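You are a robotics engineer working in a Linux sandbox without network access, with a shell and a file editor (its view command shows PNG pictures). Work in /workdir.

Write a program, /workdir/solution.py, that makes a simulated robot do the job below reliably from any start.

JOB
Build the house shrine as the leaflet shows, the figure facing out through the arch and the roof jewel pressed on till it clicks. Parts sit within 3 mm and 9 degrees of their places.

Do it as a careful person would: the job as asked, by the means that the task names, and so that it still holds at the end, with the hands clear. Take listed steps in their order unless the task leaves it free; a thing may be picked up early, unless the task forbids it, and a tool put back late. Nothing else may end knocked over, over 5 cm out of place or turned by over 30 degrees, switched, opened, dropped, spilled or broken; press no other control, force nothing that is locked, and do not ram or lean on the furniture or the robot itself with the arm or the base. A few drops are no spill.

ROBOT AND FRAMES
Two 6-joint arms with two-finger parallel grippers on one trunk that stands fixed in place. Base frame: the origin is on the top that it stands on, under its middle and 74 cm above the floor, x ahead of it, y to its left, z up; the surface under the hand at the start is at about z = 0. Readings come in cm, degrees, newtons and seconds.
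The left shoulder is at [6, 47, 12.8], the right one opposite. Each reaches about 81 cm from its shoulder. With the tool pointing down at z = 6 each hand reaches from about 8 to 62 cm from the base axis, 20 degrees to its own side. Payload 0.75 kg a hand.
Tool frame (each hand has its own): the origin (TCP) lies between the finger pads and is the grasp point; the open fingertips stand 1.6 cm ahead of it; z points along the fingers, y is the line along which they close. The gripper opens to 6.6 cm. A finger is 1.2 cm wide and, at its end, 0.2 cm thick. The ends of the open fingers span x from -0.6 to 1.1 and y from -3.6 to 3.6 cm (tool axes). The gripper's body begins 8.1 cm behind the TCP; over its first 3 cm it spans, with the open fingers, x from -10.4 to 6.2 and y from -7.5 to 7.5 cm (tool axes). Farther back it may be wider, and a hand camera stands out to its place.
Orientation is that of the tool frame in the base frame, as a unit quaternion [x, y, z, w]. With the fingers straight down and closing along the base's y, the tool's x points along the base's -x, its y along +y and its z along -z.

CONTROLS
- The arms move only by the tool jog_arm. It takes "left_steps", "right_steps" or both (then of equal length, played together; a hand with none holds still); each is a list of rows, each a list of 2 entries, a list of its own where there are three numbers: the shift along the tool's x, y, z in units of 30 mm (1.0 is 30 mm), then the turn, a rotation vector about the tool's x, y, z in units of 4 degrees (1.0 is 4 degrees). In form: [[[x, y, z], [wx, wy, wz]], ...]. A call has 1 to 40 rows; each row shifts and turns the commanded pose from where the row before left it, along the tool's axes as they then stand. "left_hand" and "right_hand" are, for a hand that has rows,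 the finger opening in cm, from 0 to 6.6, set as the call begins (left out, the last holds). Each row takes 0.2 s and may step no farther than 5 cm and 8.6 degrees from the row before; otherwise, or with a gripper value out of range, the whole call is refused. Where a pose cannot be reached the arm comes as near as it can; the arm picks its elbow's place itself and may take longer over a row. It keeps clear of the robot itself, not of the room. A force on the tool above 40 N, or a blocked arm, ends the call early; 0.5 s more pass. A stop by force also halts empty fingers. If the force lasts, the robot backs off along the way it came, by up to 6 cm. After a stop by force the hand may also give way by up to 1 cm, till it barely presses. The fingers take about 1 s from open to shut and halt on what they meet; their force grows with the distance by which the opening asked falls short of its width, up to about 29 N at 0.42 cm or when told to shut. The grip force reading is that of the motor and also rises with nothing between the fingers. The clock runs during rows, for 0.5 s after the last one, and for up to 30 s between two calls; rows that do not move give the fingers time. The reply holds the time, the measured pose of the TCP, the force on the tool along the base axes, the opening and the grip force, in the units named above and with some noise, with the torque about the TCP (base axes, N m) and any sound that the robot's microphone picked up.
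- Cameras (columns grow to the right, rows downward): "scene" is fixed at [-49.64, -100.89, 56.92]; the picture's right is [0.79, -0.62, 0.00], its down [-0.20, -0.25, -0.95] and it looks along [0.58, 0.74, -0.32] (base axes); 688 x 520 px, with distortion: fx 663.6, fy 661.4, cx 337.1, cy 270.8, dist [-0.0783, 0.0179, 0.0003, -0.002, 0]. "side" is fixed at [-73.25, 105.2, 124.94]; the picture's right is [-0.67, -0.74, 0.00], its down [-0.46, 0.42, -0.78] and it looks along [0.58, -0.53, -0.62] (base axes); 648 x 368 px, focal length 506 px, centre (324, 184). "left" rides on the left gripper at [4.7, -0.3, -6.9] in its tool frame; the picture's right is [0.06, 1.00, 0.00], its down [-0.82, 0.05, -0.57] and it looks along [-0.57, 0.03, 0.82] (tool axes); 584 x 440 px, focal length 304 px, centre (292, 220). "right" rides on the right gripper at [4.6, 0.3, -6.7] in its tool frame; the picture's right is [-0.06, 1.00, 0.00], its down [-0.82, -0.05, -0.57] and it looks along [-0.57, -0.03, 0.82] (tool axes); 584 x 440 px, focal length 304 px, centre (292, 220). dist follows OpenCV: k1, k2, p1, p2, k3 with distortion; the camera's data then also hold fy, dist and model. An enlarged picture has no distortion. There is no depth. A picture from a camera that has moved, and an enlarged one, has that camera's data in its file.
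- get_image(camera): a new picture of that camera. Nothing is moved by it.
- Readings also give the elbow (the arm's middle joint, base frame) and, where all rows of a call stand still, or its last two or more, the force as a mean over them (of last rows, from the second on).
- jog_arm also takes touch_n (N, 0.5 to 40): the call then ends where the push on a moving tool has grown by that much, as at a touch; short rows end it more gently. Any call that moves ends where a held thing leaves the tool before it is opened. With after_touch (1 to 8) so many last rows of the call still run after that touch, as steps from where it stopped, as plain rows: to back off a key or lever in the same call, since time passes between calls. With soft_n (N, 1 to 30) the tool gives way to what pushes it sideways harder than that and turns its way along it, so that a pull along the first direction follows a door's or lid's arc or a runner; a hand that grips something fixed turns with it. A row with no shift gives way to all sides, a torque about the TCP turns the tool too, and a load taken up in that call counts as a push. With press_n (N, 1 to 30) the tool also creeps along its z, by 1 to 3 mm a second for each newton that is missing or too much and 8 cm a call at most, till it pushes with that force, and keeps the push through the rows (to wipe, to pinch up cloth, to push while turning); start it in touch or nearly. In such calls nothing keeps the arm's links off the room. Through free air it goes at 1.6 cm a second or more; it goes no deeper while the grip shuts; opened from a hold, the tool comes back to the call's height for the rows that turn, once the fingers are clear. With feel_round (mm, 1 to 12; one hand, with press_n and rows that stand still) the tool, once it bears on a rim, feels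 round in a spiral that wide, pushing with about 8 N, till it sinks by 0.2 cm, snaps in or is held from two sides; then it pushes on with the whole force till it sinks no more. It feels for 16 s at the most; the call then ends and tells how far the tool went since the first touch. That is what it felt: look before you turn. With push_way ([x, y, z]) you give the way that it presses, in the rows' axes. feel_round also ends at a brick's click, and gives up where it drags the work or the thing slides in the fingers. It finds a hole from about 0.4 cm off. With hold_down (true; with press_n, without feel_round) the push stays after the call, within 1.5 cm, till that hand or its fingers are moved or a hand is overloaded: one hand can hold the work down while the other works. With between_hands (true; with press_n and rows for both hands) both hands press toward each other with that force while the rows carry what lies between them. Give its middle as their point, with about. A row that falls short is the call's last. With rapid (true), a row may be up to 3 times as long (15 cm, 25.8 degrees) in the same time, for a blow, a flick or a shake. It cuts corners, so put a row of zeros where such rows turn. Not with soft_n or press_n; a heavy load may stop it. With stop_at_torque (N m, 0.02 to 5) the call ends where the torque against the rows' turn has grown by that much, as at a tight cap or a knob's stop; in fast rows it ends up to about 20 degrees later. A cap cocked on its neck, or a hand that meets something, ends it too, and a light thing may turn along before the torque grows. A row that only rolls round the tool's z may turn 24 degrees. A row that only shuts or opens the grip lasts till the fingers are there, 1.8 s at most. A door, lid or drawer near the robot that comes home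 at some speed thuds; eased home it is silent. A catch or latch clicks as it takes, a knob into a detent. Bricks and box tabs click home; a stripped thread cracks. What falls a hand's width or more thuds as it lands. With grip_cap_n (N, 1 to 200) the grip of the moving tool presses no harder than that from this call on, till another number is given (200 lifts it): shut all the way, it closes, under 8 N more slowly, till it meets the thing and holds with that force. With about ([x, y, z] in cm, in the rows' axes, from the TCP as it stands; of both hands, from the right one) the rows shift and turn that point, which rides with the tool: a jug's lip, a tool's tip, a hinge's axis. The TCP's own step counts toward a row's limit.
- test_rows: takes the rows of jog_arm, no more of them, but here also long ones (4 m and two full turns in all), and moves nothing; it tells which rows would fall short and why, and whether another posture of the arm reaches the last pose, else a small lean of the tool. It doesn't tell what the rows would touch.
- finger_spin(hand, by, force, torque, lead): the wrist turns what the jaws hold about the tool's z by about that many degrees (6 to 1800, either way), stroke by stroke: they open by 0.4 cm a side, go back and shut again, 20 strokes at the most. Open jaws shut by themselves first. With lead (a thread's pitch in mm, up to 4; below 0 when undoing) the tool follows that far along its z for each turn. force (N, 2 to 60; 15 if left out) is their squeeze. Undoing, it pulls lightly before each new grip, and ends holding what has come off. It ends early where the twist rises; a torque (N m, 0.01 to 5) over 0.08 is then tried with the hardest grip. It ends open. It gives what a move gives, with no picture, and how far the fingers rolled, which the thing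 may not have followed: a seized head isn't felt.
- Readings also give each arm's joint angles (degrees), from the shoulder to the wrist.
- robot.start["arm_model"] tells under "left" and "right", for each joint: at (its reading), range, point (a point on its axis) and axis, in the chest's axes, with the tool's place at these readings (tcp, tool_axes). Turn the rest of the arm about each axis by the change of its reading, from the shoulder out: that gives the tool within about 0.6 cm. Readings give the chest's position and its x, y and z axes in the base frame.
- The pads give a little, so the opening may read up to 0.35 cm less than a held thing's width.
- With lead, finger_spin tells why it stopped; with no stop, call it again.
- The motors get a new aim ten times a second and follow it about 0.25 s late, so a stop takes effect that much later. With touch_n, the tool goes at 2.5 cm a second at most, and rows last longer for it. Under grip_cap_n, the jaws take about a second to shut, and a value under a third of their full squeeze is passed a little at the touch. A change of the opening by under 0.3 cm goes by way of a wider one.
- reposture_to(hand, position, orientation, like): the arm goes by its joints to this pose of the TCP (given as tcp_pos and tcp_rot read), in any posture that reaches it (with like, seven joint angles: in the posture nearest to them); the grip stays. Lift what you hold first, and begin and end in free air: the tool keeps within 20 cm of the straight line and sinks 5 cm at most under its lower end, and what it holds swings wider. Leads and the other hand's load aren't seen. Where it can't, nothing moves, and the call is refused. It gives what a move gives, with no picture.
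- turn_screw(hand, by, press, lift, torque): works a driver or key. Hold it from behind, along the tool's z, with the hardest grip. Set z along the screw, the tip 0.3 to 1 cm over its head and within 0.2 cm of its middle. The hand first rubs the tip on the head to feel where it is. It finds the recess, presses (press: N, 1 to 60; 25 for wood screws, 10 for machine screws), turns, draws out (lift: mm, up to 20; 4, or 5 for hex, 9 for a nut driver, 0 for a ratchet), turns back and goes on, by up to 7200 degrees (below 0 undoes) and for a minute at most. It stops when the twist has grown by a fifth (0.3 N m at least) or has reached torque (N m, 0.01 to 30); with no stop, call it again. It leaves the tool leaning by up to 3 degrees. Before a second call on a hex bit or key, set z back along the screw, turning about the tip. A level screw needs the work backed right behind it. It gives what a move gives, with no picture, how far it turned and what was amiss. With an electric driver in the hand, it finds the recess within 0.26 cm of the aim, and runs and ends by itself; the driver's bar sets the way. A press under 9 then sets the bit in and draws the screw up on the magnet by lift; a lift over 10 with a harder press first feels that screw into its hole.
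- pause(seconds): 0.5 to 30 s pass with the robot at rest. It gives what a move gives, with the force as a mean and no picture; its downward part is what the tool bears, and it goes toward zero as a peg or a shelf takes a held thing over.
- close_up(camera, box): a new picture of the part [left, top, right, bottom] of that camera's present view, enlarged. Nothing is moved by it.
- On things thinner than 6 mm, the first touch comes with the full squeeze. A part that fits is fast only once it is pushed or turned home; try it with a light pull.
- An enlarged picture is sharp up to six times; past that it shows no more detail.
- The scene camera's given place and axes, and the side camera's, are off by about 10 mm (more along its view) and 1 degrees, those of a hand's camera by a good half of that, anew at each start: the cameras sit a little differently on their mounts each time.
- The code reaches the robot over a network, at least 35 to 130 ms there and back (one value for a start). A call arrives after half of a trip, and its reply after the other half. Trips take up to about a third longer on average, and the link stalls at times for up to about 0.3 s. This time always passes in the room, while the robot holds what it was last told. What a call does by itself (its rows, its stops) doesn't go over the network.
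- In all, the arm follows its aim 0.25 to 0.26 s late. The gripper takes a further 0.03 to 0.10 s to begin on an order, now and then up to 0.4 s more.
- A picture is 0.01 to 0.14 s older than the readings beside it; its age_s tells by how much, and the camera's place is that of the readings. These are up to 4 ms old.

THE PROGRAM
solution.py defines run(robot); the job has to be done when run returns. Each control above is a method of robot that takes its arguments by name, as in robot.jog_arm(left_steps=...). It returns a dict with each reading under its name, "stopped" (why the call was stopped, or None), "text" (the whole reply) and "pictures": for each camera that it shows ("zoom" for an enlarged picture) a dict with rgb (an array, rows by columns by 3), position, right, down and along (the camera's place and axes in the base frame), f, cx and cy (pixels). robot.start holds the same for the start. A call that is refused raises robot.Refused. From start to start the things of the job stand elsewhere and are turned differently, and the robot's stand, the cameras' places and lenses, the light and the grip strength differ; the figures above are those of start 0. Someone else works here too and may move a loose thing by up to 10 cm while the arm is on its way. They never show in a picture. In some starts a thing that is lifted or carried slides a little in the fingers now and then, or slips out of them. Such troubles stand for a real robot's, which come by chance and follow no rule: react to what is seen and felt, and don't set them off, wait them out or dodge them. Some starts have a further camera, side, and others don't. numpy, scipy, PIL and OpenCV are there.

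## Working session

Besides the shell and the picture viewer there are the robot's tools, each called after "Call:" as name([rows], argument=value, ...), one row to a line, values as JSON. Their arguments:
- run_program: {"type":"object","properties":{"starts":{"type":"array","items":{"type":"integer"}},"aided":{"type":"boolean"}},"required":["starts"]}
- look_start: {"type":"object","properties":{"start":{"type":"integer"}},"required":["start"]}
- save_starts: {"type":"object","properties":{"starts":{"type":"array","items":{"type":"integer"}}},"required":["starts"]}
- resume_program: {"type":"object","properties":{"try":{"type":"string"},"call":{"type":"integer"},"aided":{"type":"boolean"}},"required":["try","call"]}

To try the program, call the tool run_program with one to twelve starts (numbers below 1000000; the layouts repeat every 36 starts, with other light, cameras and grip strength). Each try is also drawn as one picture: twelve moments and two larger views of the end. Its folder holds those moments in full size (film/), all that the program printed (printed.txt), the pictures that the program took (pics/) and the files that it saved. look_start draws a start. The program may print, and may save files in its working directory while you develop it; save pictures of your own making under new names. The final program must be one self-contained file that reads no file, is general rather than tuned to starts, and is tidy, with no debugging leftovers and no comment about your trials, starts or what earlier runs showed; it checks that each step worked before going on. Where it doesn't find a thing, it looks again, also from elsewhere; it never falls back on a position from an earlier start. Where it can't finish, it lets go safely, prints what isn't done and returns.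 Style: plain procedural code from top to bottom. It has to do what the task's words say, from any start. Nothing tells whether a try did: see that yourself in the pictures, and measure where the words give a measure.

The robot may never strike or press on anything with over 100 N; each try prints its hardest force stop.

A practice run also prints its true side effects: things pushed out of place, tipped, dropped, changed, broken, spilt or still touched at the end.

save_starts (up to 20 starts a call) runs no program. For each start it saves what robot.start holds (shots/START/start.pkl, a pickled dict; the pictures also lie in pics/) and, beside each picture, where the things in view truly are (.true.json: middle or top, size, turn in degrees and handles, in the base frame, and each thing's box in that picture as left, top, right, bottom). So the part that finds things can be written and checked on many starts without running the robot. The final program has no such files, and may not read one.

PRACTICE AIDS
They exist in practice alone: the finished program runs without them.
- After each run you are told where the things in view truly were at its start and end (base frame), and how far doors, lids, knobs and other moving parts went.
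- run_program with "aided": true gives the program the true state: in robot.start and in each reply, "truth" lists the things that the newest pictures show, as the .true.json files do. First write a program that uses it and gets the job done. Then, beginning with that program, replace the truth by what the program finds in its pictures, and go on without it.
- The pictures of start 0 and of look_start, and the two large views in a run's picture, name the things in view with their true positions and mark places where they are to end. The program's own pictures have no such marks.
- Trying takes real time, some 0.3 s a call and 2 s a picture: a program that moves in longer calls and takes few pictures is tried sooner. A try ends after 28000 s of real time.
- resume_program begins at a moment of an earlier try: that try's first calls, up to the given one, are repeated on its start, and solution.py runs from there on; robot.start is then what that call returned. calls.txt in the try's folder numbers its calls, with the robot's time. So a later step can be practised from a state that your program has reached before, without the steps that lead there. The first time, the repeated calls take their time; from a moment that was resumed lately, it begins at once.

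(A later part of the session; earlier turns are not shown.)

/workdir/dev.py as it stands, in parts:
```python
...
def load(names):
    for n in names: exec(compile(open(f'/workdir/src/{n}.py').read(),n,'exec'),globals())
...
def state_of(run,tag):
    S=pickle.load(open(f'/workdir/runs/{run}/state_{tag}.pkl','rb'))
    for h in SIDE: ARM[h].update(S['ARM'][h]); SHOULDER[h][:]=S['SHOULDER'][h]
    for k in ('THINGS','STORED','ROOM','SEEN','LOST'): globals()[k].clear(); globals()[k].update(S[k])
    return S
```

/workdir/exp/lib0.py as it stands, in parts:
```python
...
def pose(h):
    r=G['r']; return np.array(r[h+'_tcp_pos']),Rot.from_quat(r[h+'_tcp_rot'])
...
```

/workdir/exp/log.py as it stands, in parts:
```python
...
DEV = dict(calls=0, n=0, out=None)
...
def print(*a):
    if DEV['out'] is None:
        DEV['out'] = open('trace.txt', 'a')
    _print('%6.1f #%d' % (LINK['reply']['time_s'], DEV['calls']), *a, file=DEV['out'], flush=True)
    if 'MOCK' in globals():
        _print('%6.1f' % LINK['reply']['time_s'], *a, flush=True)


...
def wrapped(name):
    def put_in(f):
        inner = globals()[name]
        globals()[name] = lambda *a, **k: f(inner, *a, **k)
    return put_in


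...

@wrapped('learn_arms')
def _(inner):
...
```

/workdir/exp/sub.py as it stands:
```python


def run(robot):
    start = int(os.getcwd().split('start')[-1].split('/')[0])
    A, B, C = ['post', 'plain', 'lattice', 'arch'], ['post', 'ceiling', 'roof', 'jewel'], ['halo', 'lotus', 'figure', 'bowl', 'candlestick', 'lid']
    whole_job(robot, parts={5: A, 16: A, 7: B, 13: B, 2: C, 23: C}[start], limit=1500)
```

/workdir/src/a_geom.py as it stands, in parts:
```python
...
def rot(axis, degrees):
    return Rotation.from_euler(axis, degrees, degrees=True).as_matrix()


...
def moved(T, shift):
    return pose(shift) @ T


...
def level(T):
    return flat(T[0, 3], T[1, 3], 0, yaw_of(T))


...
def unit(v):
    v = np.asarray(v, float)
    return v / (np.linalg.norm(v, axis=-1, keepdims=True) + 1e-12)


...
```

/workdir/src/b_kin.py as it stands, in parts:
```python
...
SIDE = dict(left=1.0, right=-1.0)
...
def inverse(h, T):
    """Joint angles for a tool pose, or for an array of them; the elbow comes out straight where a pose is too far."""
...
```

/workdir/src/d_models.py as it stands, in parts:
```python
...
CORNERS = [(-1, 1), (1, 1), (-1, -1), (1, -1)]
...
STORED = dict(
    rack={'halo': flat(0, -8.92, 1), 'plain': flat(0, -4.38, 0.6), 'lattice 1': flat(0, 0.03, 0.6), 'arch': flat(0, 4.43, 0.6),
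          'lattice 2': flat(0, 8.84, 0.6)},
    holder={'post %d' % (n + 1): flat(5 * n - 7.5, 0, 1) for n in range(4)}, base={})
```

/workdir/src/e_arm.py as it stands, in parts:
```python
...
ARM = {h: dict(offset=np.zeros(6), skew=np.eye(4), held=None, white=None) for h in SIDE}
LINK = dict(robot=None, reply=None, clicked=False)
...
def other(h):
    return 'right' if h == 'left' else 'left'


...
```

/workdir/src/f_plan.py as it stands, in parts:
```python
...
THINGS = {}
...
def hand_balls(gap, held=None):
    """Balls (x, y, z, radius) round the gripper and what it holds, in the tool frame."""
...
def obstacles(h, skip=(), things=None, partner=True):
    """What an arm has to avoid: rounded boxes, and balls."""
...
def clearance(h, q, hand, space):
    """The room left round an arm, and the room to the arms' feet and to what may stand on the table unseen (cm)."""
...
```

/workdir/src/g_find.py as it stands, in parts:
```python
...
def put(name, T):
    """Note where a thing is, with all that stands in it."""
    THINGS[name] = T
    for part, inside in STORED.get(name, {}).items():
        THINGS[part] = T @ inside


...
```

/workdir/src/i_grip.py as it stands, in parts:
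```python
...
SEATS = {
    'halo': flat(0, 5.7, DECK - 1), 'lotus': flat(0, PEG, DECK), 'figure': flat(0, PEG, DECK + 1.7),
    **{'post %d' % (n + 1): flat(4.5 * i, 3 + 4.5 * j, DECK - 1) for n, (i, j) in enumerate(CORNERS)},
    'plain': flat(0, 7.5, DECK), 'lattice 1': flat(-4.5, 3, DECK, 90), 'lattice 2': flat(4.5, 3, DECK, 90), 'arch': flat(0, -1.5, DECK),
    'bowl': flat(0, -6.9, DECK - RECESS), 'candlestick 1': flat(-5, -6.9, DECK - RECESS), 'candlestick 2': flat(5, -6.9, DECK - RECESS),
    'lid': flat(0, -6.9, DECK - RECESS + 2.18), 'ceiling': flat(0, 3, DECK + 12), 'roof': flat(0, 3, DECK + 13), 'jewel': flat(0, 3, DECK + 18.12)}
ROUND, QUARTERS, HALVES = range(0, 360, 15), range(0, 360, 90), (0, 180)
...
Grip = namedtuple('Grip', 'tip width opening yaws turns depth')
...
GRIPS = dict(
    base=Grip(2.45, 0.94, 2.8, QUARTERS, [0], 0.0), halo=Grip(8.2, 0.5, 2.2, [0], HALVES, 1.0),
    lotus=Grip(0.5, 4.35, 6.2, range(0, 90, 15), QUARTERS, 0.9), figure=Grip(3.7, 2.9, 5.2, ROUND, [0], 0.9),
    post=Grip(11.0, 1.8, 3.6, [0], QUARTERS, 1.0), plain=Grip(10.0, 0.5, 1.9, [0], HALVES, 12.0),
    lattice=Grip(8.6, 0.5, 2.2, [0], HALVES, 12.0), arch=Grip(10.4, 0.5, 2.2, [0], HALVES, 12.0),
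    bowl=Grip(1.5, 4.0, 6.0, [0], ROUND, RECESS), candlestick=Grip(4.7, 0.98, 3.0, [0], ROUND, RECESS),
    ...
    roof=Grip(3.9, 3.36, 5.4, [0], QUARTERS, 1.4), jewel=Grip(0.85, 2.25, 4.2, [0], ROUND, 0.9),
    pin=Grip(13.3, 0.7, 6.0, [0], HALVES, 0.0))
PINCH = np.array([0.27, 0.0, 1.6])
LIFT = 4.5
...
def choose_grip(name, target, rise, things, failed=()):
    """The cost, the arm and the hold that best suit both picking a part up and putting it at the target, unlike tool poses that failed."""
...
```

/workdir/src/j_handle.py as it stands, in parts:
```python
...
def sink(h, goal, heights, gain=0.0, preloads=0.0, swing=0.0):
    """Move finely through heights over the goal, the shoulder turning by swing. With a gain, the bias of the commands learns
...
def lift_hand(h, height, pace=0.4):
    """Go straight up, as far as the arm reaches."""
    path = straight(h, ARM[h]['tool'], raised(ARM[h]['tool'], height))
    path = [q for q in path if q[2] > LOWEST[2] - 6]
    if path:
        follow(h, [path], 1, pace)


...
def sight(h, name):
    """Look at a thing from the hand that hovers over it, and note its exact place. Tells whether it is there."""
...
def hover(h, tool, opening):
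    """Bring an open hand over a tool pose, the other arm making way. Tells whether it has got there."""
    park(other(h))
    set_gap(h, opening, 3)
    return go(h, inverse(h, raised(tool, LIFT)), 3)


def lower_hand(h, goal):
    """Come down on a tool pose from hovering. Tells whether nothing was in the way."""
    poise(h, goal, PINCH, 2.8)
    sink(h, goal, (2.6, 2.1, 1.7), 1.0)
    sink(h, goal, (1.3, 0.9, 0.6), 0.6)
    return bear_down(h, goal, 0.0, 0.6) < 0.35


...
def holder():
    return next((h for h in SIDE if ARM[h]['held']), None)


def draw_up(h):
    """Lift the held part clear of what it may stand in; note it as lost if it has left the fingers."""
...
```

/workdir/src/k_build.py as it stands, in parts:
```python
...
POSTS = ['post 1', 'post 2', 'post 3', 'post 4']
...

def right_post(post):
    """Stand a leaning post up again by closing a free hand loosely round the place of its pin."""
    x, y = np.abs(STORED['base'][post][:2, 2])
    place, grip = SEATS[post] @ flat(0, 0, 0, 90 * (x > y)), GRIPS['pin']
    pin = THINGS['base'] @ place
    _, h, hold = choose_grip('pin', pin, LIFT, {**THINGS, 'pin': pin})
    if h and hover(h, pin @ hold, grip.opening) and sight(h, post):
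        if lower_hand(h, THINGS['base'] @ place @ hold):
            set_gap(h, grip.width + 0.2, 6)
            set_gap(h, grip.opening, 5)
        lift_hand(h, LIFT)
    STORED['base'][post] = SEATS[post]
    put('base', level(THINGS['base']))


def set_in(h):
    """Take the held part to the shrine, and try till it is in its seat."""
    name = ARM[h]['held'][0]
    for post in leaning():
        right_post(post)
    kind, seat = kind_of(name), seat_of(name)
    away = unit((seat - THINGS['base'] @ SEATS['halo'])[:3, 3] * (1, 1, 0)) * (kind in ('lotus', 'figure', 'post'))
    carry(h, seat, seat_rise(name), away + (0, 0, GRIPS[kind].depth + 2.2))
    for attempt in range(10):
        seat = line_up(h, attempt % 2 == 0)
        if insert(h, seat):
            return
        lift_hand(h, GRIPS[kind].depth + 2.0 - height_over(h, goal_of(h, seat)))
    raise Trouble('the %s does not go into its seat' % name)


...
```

```bash
cd /workdir; python - <<'E'
def sub(path, old, new, count=1):
    s=open(path).read()
    assert s.count(old)>=1, (path, old)
    open(path,'w').write(s.replace(old,new,count))
sub('src/i_grip.py', "pin=Grip(13.3, 0.7, 6.0, [0], HALVES, 0.0))", "prod=Grip(11.8, 0.0, 0.1, [0], ROUND, 0.0))")
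s=open('src/k_build.py').read()
a=s.index('def right_post'); b=s.index('def set_in')
s=s[:a]+'''def right_post(post):
    """Push a leaning post back with the shut fingers of a free hand, till it stands up."""
    outward = unit(THINGS[post][:3, 2] * (1, 1, 0))
    start = moved(THINGS['base'] @ SEATS[post], 4.4 * outward)
    _, h, hold = choose_grip('prod', start, LIFT, {**THINGS, 'prod': start})
    if h and hover(h, start @ hold, GRIPS['prod'].opening) and sight(h, post):
        upright = THINGS['base'] @ SEATS[post]
        goal, space = moved(upright, 4.4 * outward) @ hold, obstacles(h, things={post: upright}, partner=False)
        if lower_hand(h, goal):
            for push in np.arange(0.4, 4.5, 0.4):
                if clearance(h, ARM[h]['q'], hand_balls(ARM[h]['gap']), space)[0] > 0.45:
                    sink(h, moved(goal, -push * outward), [0.0])
        lift_hand(h, LIFT)
    STORED['base'][post] = SEATS[post]
    put('base', level(THINGS['base']))


'''+s[b:]
open('src/k_build.py','w').write(s)
E
cat > t.py <<'E'
import sys
from dev import *
for s in (1046,1049,1051,1054,1057,1058,1071):
    state_of(f'029_start{s}','lattice2')
    out=[]
    for post,(i,j) in zip(POSTS,CORNERS):
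        for ax,d in (('x',-7*j),('y',7*i)):
            STORED['base'][post]=SEATS[post]@pose(R=rot(ax,d)); put('base',THINGS['base'])
            outward = unit(THINGS[post][:3, 2] * (1, 1, 0))
            start = moved(THINGS['base'] @ SEATS[post], 4.4 * outward); c=[]
            for h in SIDE:
                ARM[h]['held']=None; ARM[other(h)]['held']=('arch',np.eye(4))
                c.append(choose_grip('prod',start,LIFT,{**THINGS,'prod':start})[0])
            out.append('%.0f/%.0f'%tuple(c))
        STORED['base'][post]=SEATS[post]
    print(s,THINGS['base'][:2,3],*out)
R=pickle.load(open(glob.glob('runs/029_start1057/rec/081_*')[0],'rb'))
open('/tmp/state_1057_578.pkl','wb').write(R['state']); print(pickle.loads(R['state'])['calls'])
E
python t.py; sed -n 574,582p runs/029_start1057/calls.txt; ls exp; cat build.sh
```

```text
1046 [22.77  1.04] 1/2 1/3 1/1 2/1 1/1 1/2 1/1 2/1
1049 [24.75 -4.98] 1/1 8/1 1/1 1/1 1/1 9/1 1/1 1/1
1051 [24.72 -4.86] 1/2 1/2 2/1 9/1 1/1 1/1 1/1 8/1
1054 [24.4  -4.86] 1/1 9/1 1/1 1/1 1/1 9/1 1/1 1/1
1057 [22.38 -4.83] 1/1 1/2 1/1 9/1 1/1 1/1 1/1 8/1
1058 [22.57 -6.88] 1/1 1/1 1/1 9/1 1/1 1/1 2/1 9/1
1071 [22.75 -0.92] 1/2 1/3 2/1 3/1 1/1 1/2 1/1 2/1
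578
574 1289.2 s close_up
575 1289.3 s close_up
576 1293.0 s jog_arm
577 1293.2 s close_up
578 1293.3 s close_up
579 1297.1 s jog_arm
580 1298.9 s jog_arm
581 1300.8 s jog_arm
582 1302.7 s jog_arm
e1.py
e10.py
e11.py
e12.py
e13.py
e14.py
e2.py
e3.py
e4.py
e5.py
e6.py
e7.py
e8.py
e9.py
kin.py
lib0.py
log.py
sub.py
tr1.py
tr2.py
tr3.py
#!/bin/bash
cd /workdir; cat src/*.py $@ > solution.py; python -m py_compile solution.py && wc -l solution.py
```

```bash
cd /workdir; cp /tmp/state_1057_578.pkl .; echo "DEV.update(resume='/workdir/state_1057_578.pkl', parts=['arch','ceiling'], last='ceiling')" > exp/sub.py; ./build.sh exp/log.py exp/sub.py
```

```text
2370 solution.py
```

Call:
resume_program(try="029_start1057", call=578)

```text
start 1057: the program crashed; ended at 1291 s after 0 calls; force stops 0; side effects: shrine front is still touched; picture: runs/030_start1057/film.png
truly, at the start (base frame, cm): shrine base middle [39.7, -1.1, 1.7], turned -98.0 degrees; lotus seat middle [15.1, -5.0, 1.3], turned -154.0 degrees; robed figure middle [58.6, -21.3, 3.7], turned -144.0 degrees; leaf halo middle [34.6, -41.9, 6.6], turned 4.0 degrees; lattice panel middle [33.4, -24.2, 6.5], turned 4.0 degrees; arch panel middle [33.7, -28.6, 6.5], turned 4.0 degrees; lattice panel middle [34.0, -33.0, 6.5], turned 4.0 degrees; plain panel middle [34.3, -37.3, 6.5], turned 4.0 degrees; grooved post middle [22.2, 32.7, 8.0], turned -115.0 degrees; grooved post middle [20.0, 28.2, 8.0], turned -115.0 degrees; grooved post middle [17.9, 23.7, 8.0], turned -115.0 degrees; grooved post middle [15.7, 19.2, 8.0], turned -115.0 degrees; ceiling board middle [37.0, 21.7, 1.2], turned -109.0 degrees; shrine roof middle [44.3, 42.0, 3.0], turned 22.0 degrees; candlestick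 middle [50.3, -15.6, 3.2], turned 150.0 degrees; candlestick middle [31.3, -13.3, 3.2], turned 36.0 degrees
truly, at the end (base frame, cm): shrine base middle [22.3, -4.7, 1.7], turned -75.0 degrees; lotus seat middle [24.9, -4.0, 3.7], turned -77.0 degrees; robed figure middle [24.9, -4.0, 7.8], turned -80.0 degrees; leaf halo middle [27.8, -3.3, 7.0], turned -75.0 degrees; lattice panel middle [26.3, -8.3, 8.3], turned 15.0 degrees; arch panel middle [20.5, -5.3, 22.3], turned 105.0 degrees; lattice panel middle [24.1, 0.3, 8.3], turned 15.0 degrees; plain panel middle [29.4, -2.8, 8.3], turned 104.0 degrees; grooved post middle [22.0, -9.5, 8.4], turned -165.0 degrees; grooved post middle [19.7, -0.8, 8.4], turned 15.0 degrees; grooved post middle [38.5, -5.2, 1.9], turned 102.0 degrees; grooved post middle [28.4, 1.5, 8.4], turned 105.0 degrees; ceiling board middle [37.0, 21.7, 1.2], turned -109.0 degrees; shrine roof middle [44.3, 42.0, 3.0], turned 22.0 degrees; candlestick middle [50.3, -15.6, 3.2], turned 150.0 degrees; candlestick middle [31.3, -13.3, 3.2], turned 36.0 degrees
Traceback (most recent call last):
  File "solution.py", line 2194, in <lambda>
    globals()[name] = lambda *a, **k: f(inner, *a, **k)
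                                      ~^^^^^^^^^^^^^^^^
  File "solution.py", line 2368, in _
    inner(Counted(robot))
    ~~~~~^^^^^^^^^^^^^^^^
  File "solution.py", line 2101, in run
    connect(robot)
    ~~~~~~~^^^^^^^
  File "solution.py", line 633, in connect
    picture = robot.start['pictures'][h]
              ~~~~~~~~~~~~~~~~~~~~~~~^^^
KeyError: 'left'
```

```bash
cd /workdir; ls -t runs | head -2; cat runs/$(ls -t runs | head -1)/trace.txt | sed 's/ sd \[[^]]*\]//; s/  */ /g' | cut -c1-200 | head -120
```

```text
030_start1057
014_start0cat: runs/030_start1057/trace.txt: No such file or directory
```

```bash
cd /workdir; python - <<'E'
s=open('/workdir/exp/log.py').read()
s=s.replace('''@wrapped('learn_arms')''','''@wrapped('connect')
def _(inner, robot):
    if DEV.get('resume'):
        LINK['robot'], LINK['reply'] = robot, robot.start
    else:
        inner(robot)


@wrapped('learn_arms')''')
open('/workdir/exp/log.py','w').write(s)
E
cat > exp/sub.py <<'E'
DEV.update(resume='/workdir/state_1057_578.pkl', parts=['arch'], last='arch')


def tip_over(post, axis):
    outward = THINGS['base'][:3, axis] * CORNERS[POSTS.index(post)][axis]
    start = moved(THINGS['base'] @ SEATS[post], -3.0 * outward)
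    _, h, hold = choose_grip('prod', start, LIFT, {**THINGS, 'prod': start})
    if h and hover(h, start @ hold, 0.1) and sight(h, post):
        upright = THINGS['base'] @ SEATS[post]
        goal, space = moved(upright, -3.0 * outward) @ hold, obstacles(h, things={post: upright}, partner=False)
        if lower_hand(h, goal):
            free = clearance(h, inverse(h, goal), hand_balls(0), space)[0]
            print('free', free)
            for push in np.linspace(0.4, free + 1.6, 9):
                sink(h, moved(goal, push * outward), [0.0])
        lift_hand(h, LIFT)


@wrapped('prepare_site')
def _(inner):
    STORED['base'].pop('post 2'), THINGS.pop('post 2')
    STORED['base']['post 3'] = SEATS['post 3']
    put('base', THINGS['base'])
    draw_up(holder())
    tip_over('post 3', 0)
E
./build.sh exp/log.py exp/sub.py
```

```text
2402 solution.py
```

Call:
resume_program(try="029_start1057", call=578)

```text
start 1057: the program ran to its end; ended at 1709 s after 208 calls; force stops 0; side effects: none; picture: runs/031_start1057/film.png
truly, at the start (base frame, cm): shrine base middle [39.7, -1.1, 1.7], turned -98.0 degrees; lotus seat middle [15.1, -5.0, 1.3], turned -154.0 degrees; robed figure middle [58.6, -21.3, 3.7], turned -144.0 degrees; leaf halo middle [34.6, -41.9, 6.6], turned 4.0 degrees; lattice panel middle [33.4, -24.2, 6.5], turned 4.0 degrees; arch panel middle [33.7, -28.6, 6.5], turned 4.0 degrees; lattice panel middle [34.0, -33.0, 6.5], turned 4.0 degrees; plain panel middle [34.3, -37.3, 6.5], turned 4.0 degrees; grooved post middle [22.2, 32.7, 8.0], turned -115.0 degrees; grooved post middle [20.0, 28.2, 8.0], turned -115.0 degrees; grooved post middle [17.9, 23.7, 8.0], turned -115.0 degrees; grooved post middle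 [15.7, 19.2, 8.0], turned -115.0 degrees; ceiling board middle [37.0, 21.7, 1.2], turned -109.0 degrees; shrine roof middle [44.3, 42.0, 3.0], turned 22.0 degrees; candlestick middle [50.3, -15.6, 3.2], turned 150.0 degrees; candlestick middle [31.3, -13.3, 3.2], turned 36.0 degrees
truly, at the end (base frame, cm): shrine base middle [22.3, -4.7, 1.7], turned -75.0 degrees; lotus seat middle [24.9, -4.0, 3.7], turned -77.0 degrees; robed figure middle [24.9, -4.0, 7.8], turned -80.0 degrees; leaf halo middle [27.8, -3.3, 7.0], turned -75.0 degrees; lattice panel middle [26.2, -8.3, 8.3], turned 15.0 degrees; arch panel middle [14.7, 0.3, 3.6], turned -168.0 degrees; lattice panel middle [22.6, 6.1, 2.5], turned 15.0 degrees; plain panel middle [29.5, -2.9, 8.3], turned 104.0 degrees; grooved post middle [22.0, -9.5, 8.4], turned -165.0 degrees; grooved post middle [17.9, 6.3, 2.2], turned 14.0 degrees; grooved post middle [38.5, -5.2, 1.9], turned 102.0 degrees; grooved post middle [26.6, 8.6, 2.2], turned -75.0 degrees; ceiling board middle [37.0, 21.7, 1.2], turned -109.0 degrees; shrine roof middle [44.3, 42.0, 3.0], turned 22.0 degrees; candlestick middle [50.3, -15.6, 3.2], turned 150.0 degrees; candlestick middle [31.3, -13.3, 3.2], turned 36.0 degrees
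built 10 False  ar??????.C cpu 44 MB 390
```

```bash
cd /workdir; ls -t runs | head -2; cat runs/031*/trace.txt | sed 's/ sd \[[^]]*\]//; s/  */ /g' | cut -c1-200 | head -120
```

```text
031_start1057
030_start1057
1302.9 #583 sight 1 post 3 left True share 0.62 suits 0.59 [ 0.03 -0.1 -0.03 0.09 -0.11 0.3 ]
1304.5 #584 poise 1 [-0.04 0.13 2.54 -0.04 0.77 0.22] q [74. 27. 62. 0. 79. -1.]
1306.1 #585 sink 1.70: 1.57 [-0.06 0.15 -0.04 0.77 0.25] fz 1.1
1307.8 #586 sink 0.60: 1.07 [ 0.13 0.04 -0.01 0.19 -0.06] fz 2.3
1309.4 #587 sink 0.47: 0.59 [ 0.06 0.04 0.08 0.26 -0.04] fz 1.5
1311.1 #588 sink -0.01: -0.06 [-0.05 0.05 0.04 0.51 -0.03] fz 1.8
1311.1 #588 free 1.0571775926012352
1312.3 #589 sink 0.00: -0.20 [ 0.01 0.02 0. 1.35 -0.05] fz -0.6
1313.6 #590 sink 0.00: -0.25 [ 0.04 -0.02 -0.22 2.04 -0.08] fz -0.8
1314.8 #591 sink 0.00: -0.29 [ 0.05 -0.03 -0.2 2.77 -0.01] fz -0.1
1316.0 #592 sink 0.00: -0.33 [-0. -0.06 -0.3 3.69 -0.03] fz -0.1
1317.3 #593 sink 0.00: -0.35 [-0.04 -0.1 -0.41 4.62 -0.07] fz -0.8
1318.5 #594 sink 0.00: -0.35 [-0.13 -0. -0.1 5.55 -0.04] fz -1.4
1319.8 #595 sink 0.00: -0.34 [ 0.09 -0.07 -0.4 5.76 -0.08] fz 0.2
1321.0 #596 sink 0.00: -0.39 [-0.11 -0.06 -0.36 7.06 -0.08] fz -2.2
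1322.3 #597 sink 0.00: -0.36 [-0.07 -0.01 -0.11 7.68 -0.06] fz -1.2
1324.3 #598 ===== arch
1324.3 #599 ?? short ['right hand out of reach, approached as far as the arm can: row 16 (row 16: the arm would meet the other arm; short by 1.5 cm and 4.0 degrees)'] [array([74., 27., 59., 0., 90., -
1328.2 #600 ?? short ['right hand out of reach, approached as far as the arm can: row 1 (row 1: the arm would meet the other arm; short by 0.9 cm and 2.0 degrees)'] [array([73., 27., 59., 0., 91., 1.]
1329.1 #601 ?? short ['right hand out of reach, approached as far as the arm can: row 1 (row 1: the arm would meet the other arm; short by 0.4 cm and 1.0 degrees)'] [array([73., 27., 59., 0., 91., 1.]
1330.0 #602 ?? short ['right hand out of reach, approached as far as the arm can: row 36 (row 36: the arm would meet the other arm; short by 0.6 cm and 1.0 degrees)'] [array([73., 27., 59., 0., 91., 1
1338.0 #603 ?? short ['right hand out of reach, approached as far as the arm can: row 1 (row 1: the arm would meet the other arm; short by 1.6 cm and 2.0 degrees)'] [array([74., 28., 59., -0., 90., -1
1338.9 #604 ?? short ['right hand out of reach, approached as far as the arm can: row 1 (row 1: the arm would meet the other arm; short by 1.6 cm and 2.0 degrees)'] [array([74., 28., 59., -0., 90., -1
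1339.7 #604 the place of the arch is out of reach
1355.0 #609 examined base [22.56 -4.85 -0.13] -75.1 2 share 0.86 suits 0.54
1370.3 #614 gauge 3 arch ++ LOW 0.43 [0.41 0.46] moved [-0.47 -0.41 -0.17 -0.77 1.69 -0.07] off [-0.96 -0.68 11.92 -2.44 0.02 0.01] [ 0. -0.] [ 0.05 -0.09]
1375.7 #618 gauge 4 arch +++ LOW 0.26 [0.39 0.13 0.36] moved [-1. -0.39 -0.56 -0.65 1.83 -0.75] off [-1.49 -0.67 11.52 -2.33 0.16 -0.68] [ 0. -0.] [ 0.05 -0.09]
1380.7 #622 gauge 5 arch +++ LOW 0.15 [0.11 0.08 0.65] moved [-2.29 0.31 -1.36 2.66 5.16 -1.12] off [-2.77 0. 10.71 0.89 3.43 -1.04] [ 0. -0.] [ 0.05 -0.09]
1380.7 #622 the arch is not seen at the shrine
1390.7 #627 examined base [22.47 -4.8 -0.08] -75.1 2 share 0.85 suits 0.59
1399.2 #631 gauge 7 arch ++ OK 0.55 [0.49 0.59] moved [-0.19 0.06 -0.06 0.8 0.31 1.31] off [-0.42 -0.05 12.42 -0.25 -1.21 0.94] [0.04 0.08] [0.06 0.05]
1401.3 #632 poise 1 [-0.06 -0.14 1.87 0.35 0.58 0.26] q [ 69. 17. 56. 3. 103. -34.]
1403.1 #633 sink 13.00: 12.75 [-0.03 -0.05 0.16 0.27 0.37] fz 1.9
1405.0 #634 sink 13.00: 12.88 [ 0.05 -0. 0.29 0.09 -0.12] fz 1.6
1406.8 #635 sink 13.00: 13.09 [-0.13 -0.16 0.03 0.61 0.03] fz 1.8
1412.6 #639 gauge 8 arch +++ LOW 0.30 [0.53 0.06 0.6 ] moved [-0.04 0.02 0.04 0.15 0.05 0.31] off [-0.17 -0.18 13.05 0.08 0.59 0.34] [0.04 0.08] [0.06 0.05]
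1417.5 #643 gauge 9 arch +++ LOW 0.18 [0.07 0.07 0.61] moved [-0.2 -0.11 -0.1 0.46 0.79 0.12] off [-0.32 -0.31 12.89 0.46 1.24 0.07] [0.04 0.08] [0.06 0.05]
1420.5 #644 sink 12.70: 12.39 [ 0.01 -0.04 0.04 0.03 -0.03] fz 2.4
1423.3 #645 sink 11.90: 11.84 [-0.07 0.09 0.05 0.03 0.09] fz 3.3
1423.3 #647 gauge 10 arch ++ LOW 0.25 [0.09 0.58] moved [-0.26 0. 0.01 0.06 1.21 0.22] off [-0.33 0.11 11.85 0.11 1.24 0.3 ] [0.04 0.08] [0.06 0.05]
1425.9 #648 sink 11.62: 11.52 [-0.1 0.08 0.12 -0.06 0.1 ] fz 4.2
1425.9 #650 gauge 11 arch ++ LOW 0.24 [0.08 0.57] moved [-0.23 0. 0.01 0.06 1.13 0.21] off [-0.34 0.1 11.53 0.19 1.07 0.3 ] [0.04 0.08] [0.06 0.05]
1428.5 #651 sink 11.17: 11.18 [-0.12 -0.01 -0.13 -0.11 0.12] fz 3.9
1430.1 #652 sink 10.83: 11.03 [-0.11 0.05 0.04 -0.14 0.12] fz 1.4
1431.8 #653 sink 10.72: 10.84 [-0.1 0.09 0.02 -0.3 0.13] fz 3.7
1431.8 #655 gauge 12 arch ++ LOW 0.26 [0.13 0.52] moved [ 0.03 -0.03 -0.02 0.01 -0.13 0.12] off [-0.08 0.07 10.82 0.03 -0.43 0.25] [0.04 0.08] [0.06 0.05]
1434.5 #656 sink 9.54: 8.76 [-0.08 0.08 -0.35 -0.75 0.14] fz 4.3
1434.5 #658 gauge 13 arch ++ LOW 0.25 [0.17 0.42] moved [ 0.03 -0.01 0.02 0.1 0.15 0.04] off [-0.06 0.09 8.78 -0.25 -0.6 0.18] [0.04 0.08] [0.06 0.05]
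1437.4 #659 sink 7.46: 7.51 [0.09 0.18 0.07 0. 0.03] fz 3.5
1439.2 #660 sink 6.21: 6.37 [-0.03 0.09 0.09 0.16 0.08] fz 4.3
1441.1 #661 sink 5.07: 5.29 [ 0.01 0.08 0.16 0.07 -0.03] fz 3.6
1442.9 #662 sink 3.99: 4.07 [-0.12 0.08 0.27 0.31 -0.05] fz 1.6
1444.8 #663 sink 2.77: 2.95 [ 0.04 -0.2 0.07 0.01 -0.09] fz 2.2
1446.6 #664 sink 1.65: 2.19 [-0.02 0.03 0.36 0.38 0.1 ] fz 0.1
1448.5 #665 sink 0.89: 1.24 [-0.09 -0.08 0.26 0.31 -0.03] fz 1.1
1450.3 #666 sink 0.70: 0.75 [-0.1 -0.09 0.15 0.08 -0.1 ] fz 1.4
1450.3 #666 >> feed_panel True
1452.0 #667 sink 0.35: 0.38 [-0.09 -0.05 0.05 0.01 -0.15] fz 1.9
1453.6 #668 sink -0.02: 0.14 [-0.06 -0.06 -0.04 -0.06 -0.07] fz 1.8
1455.3 #669 sink -0.26: -0.04 [-0.07 -0.06 -0.04 -0.06 -0.07] fz 1.6
1457.0 #670 sink -0.30: -0.09 [-0.05 -0.01 -0.04 -0.06 -0.06] fz 1.1
1458.7 #671 sink -0.45: -0.16 [-0.03 0.02 -0.04 -0.06 -0.06] fz 1.4
1458.7 #673 gauge 14 arch FAILED -+
1458.7 #673 >> insert True
1464.2 #678 gauge 15 arch -+ LOW 0.22 [0.22] moved [ 0. -0.19 -0. 4.26 -0.01 0.07] off [ 0. -0.19 -0. 4.26 -0.01 0.07] [0.04 0.08] [0.06 0.05]
1468.7 #682 gauge 16 arch --+ LOW 0.30 [0.3] moved [ 0. -0.7 -0.09 2.42 -0.31 -1.31] off [ 0. -0.7 -0.09 2.42 -0.31 -1.31] [0.04 0.08] [0.06 0.05]
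1477.2 #686 gauge 17 arch -++ OK 0.39 [0.38 0.41] moved [-0.1 -0.71 0.54 1.73 -1.29 -1.44] off [-0.08 -0.68 0.56 1.73 -1.29 -1.68] [0.03 0.03] [0.03 0.03]
1477.2 #686 >> confirm False
1486.1 #690 examined base [22.54 -4.84 0.03] -75.1 2 share 0.68 suits 0.44
1496.5 #694 sight 19 arch right False share 0.47 suits 0.18 [ 0.1 0.17 0.08 0.02 0.04 -0.26]
1504.2 #698 base peak 0.30 [22.5 -4.5]
1512.6 #702 examined base [22.58 -4.87 0. ] -75.3 2 share 0.59 suits 0.29
1522.2 #706 sight 21 arch right False share 0.45 suits 0.15 [0.07 0.2 0.08 0.02 0.06 0.12]
1532.5 #712 base peak 0.29 [24. -6.5]
1543.5 #716 examined base [24.31 -7.03 -0.03] -22.6 2 share 0.29 suits 0.05
1543.5 #716 base peak 0.29 [22.5 -4. ]
1552.8 #720 examined base [22.6 -4.93 0.01] -75.2 2 share 0.57 suits 0.31
1562.6 #724 sight 24 arch right False share 0.48 suits 0.22 [ 0.05 0.26 0.09 0.06 -0.05 -0.17]
1582.1 #732 base peak 0.27 [22.5 -4.5]
1589.8 #736 examined base [22.6 -4.89 -0.01] -75.2 2 share 0.58 suits 0.28
1600.4 #740 examined base [22.52 -4.87 -0.03] -75.2 2 share 0.63 suits 0.33
1611.8 #744 sight 26 arch right False share 0.44 suits 0.23 [ 0.1 0.18 0.04 0.02 0.02 -0.18]
1622.3 #750 base peak 0.26 [22. -4.5]
1631.1 #754 examined base [21.55 -4.07 0. ] 5.1 2 share 0.32 suits 0.01
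1640.1 #758 examined base [21.52 -2.76 0.02] 14.6 2 share 0.36 suits 0.11
1640.1 #758 base peak 0.26 [22.5 -2.5]
1650.2 #762 examined base [22.04 -2.64 -0.05] 15.0 2 share 0.44 suits 0.14
1662.9 #766 examined base [21.19 -2.69 -0.02] 14.9 2 share 0.36 suits 0.06
1662.9 #766 base peak 0.26 [23. -6.5]
1673.2 #770 examined base [22.55 -4.89 0.03] -75.4 2 share 0.65 suits 0.41
1682.7 #774 sight 30 arch right False share 0.49 suits 0.21 [ 0.06 0.19 0.07 0.04 -0.02 -0.05]
1693.9 #780 base peak 0.30 [22.5 -5. ]
1701.9 #784 examined base [22.57 -4.77 -0.01] -75.2 2 share 0.70 suits 0.41
1701.9 #784 the arch could not be grasped
1701.9 #784 Traceback (most recent call last):
 File "solution.py", line 2333, in _
 inner(name)
 ~~~~~^^^^^^
 File "solution.py", line 2082, in seat_part
 raise Trouble('the %s is not in its seat' % name)
<run_path>.Trouble: the arch is not in its seat

1701.9 #784 Stopped: the arch is not in its seat
1708.5 #786 Not done: arch, bowl, candlestick 1, candlestick 2, lid, ceiling, roof, jewel
```

```bash
cd /workdir && ls && wc -l src/*.py
```

```text
__pycache__
build.sh
dev.py
exp
layouts
layouts.py
mock.py
mont.py
pics
plan.py
runs
shots
show.py
solution.py
src
src_019
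src_024
src_025
src_029
src_old
start0
state_1057_578.pkl
t.py
t2.py
tools_truth.py
tr.sh
   132 src/a_geom.py
    63 src/b_kin.py
   299 src/c_vision.py
    89 src/d_models.py
   155 src/e_arm.py
   214 src/f_plan.py
   222 src/g_find.py
   102 src/h_learn.py
   201 src/i_grip.py
   298 src/j_handle.py
   307 src/k_build.py
    37 src/l_main.py
  2119 total
```

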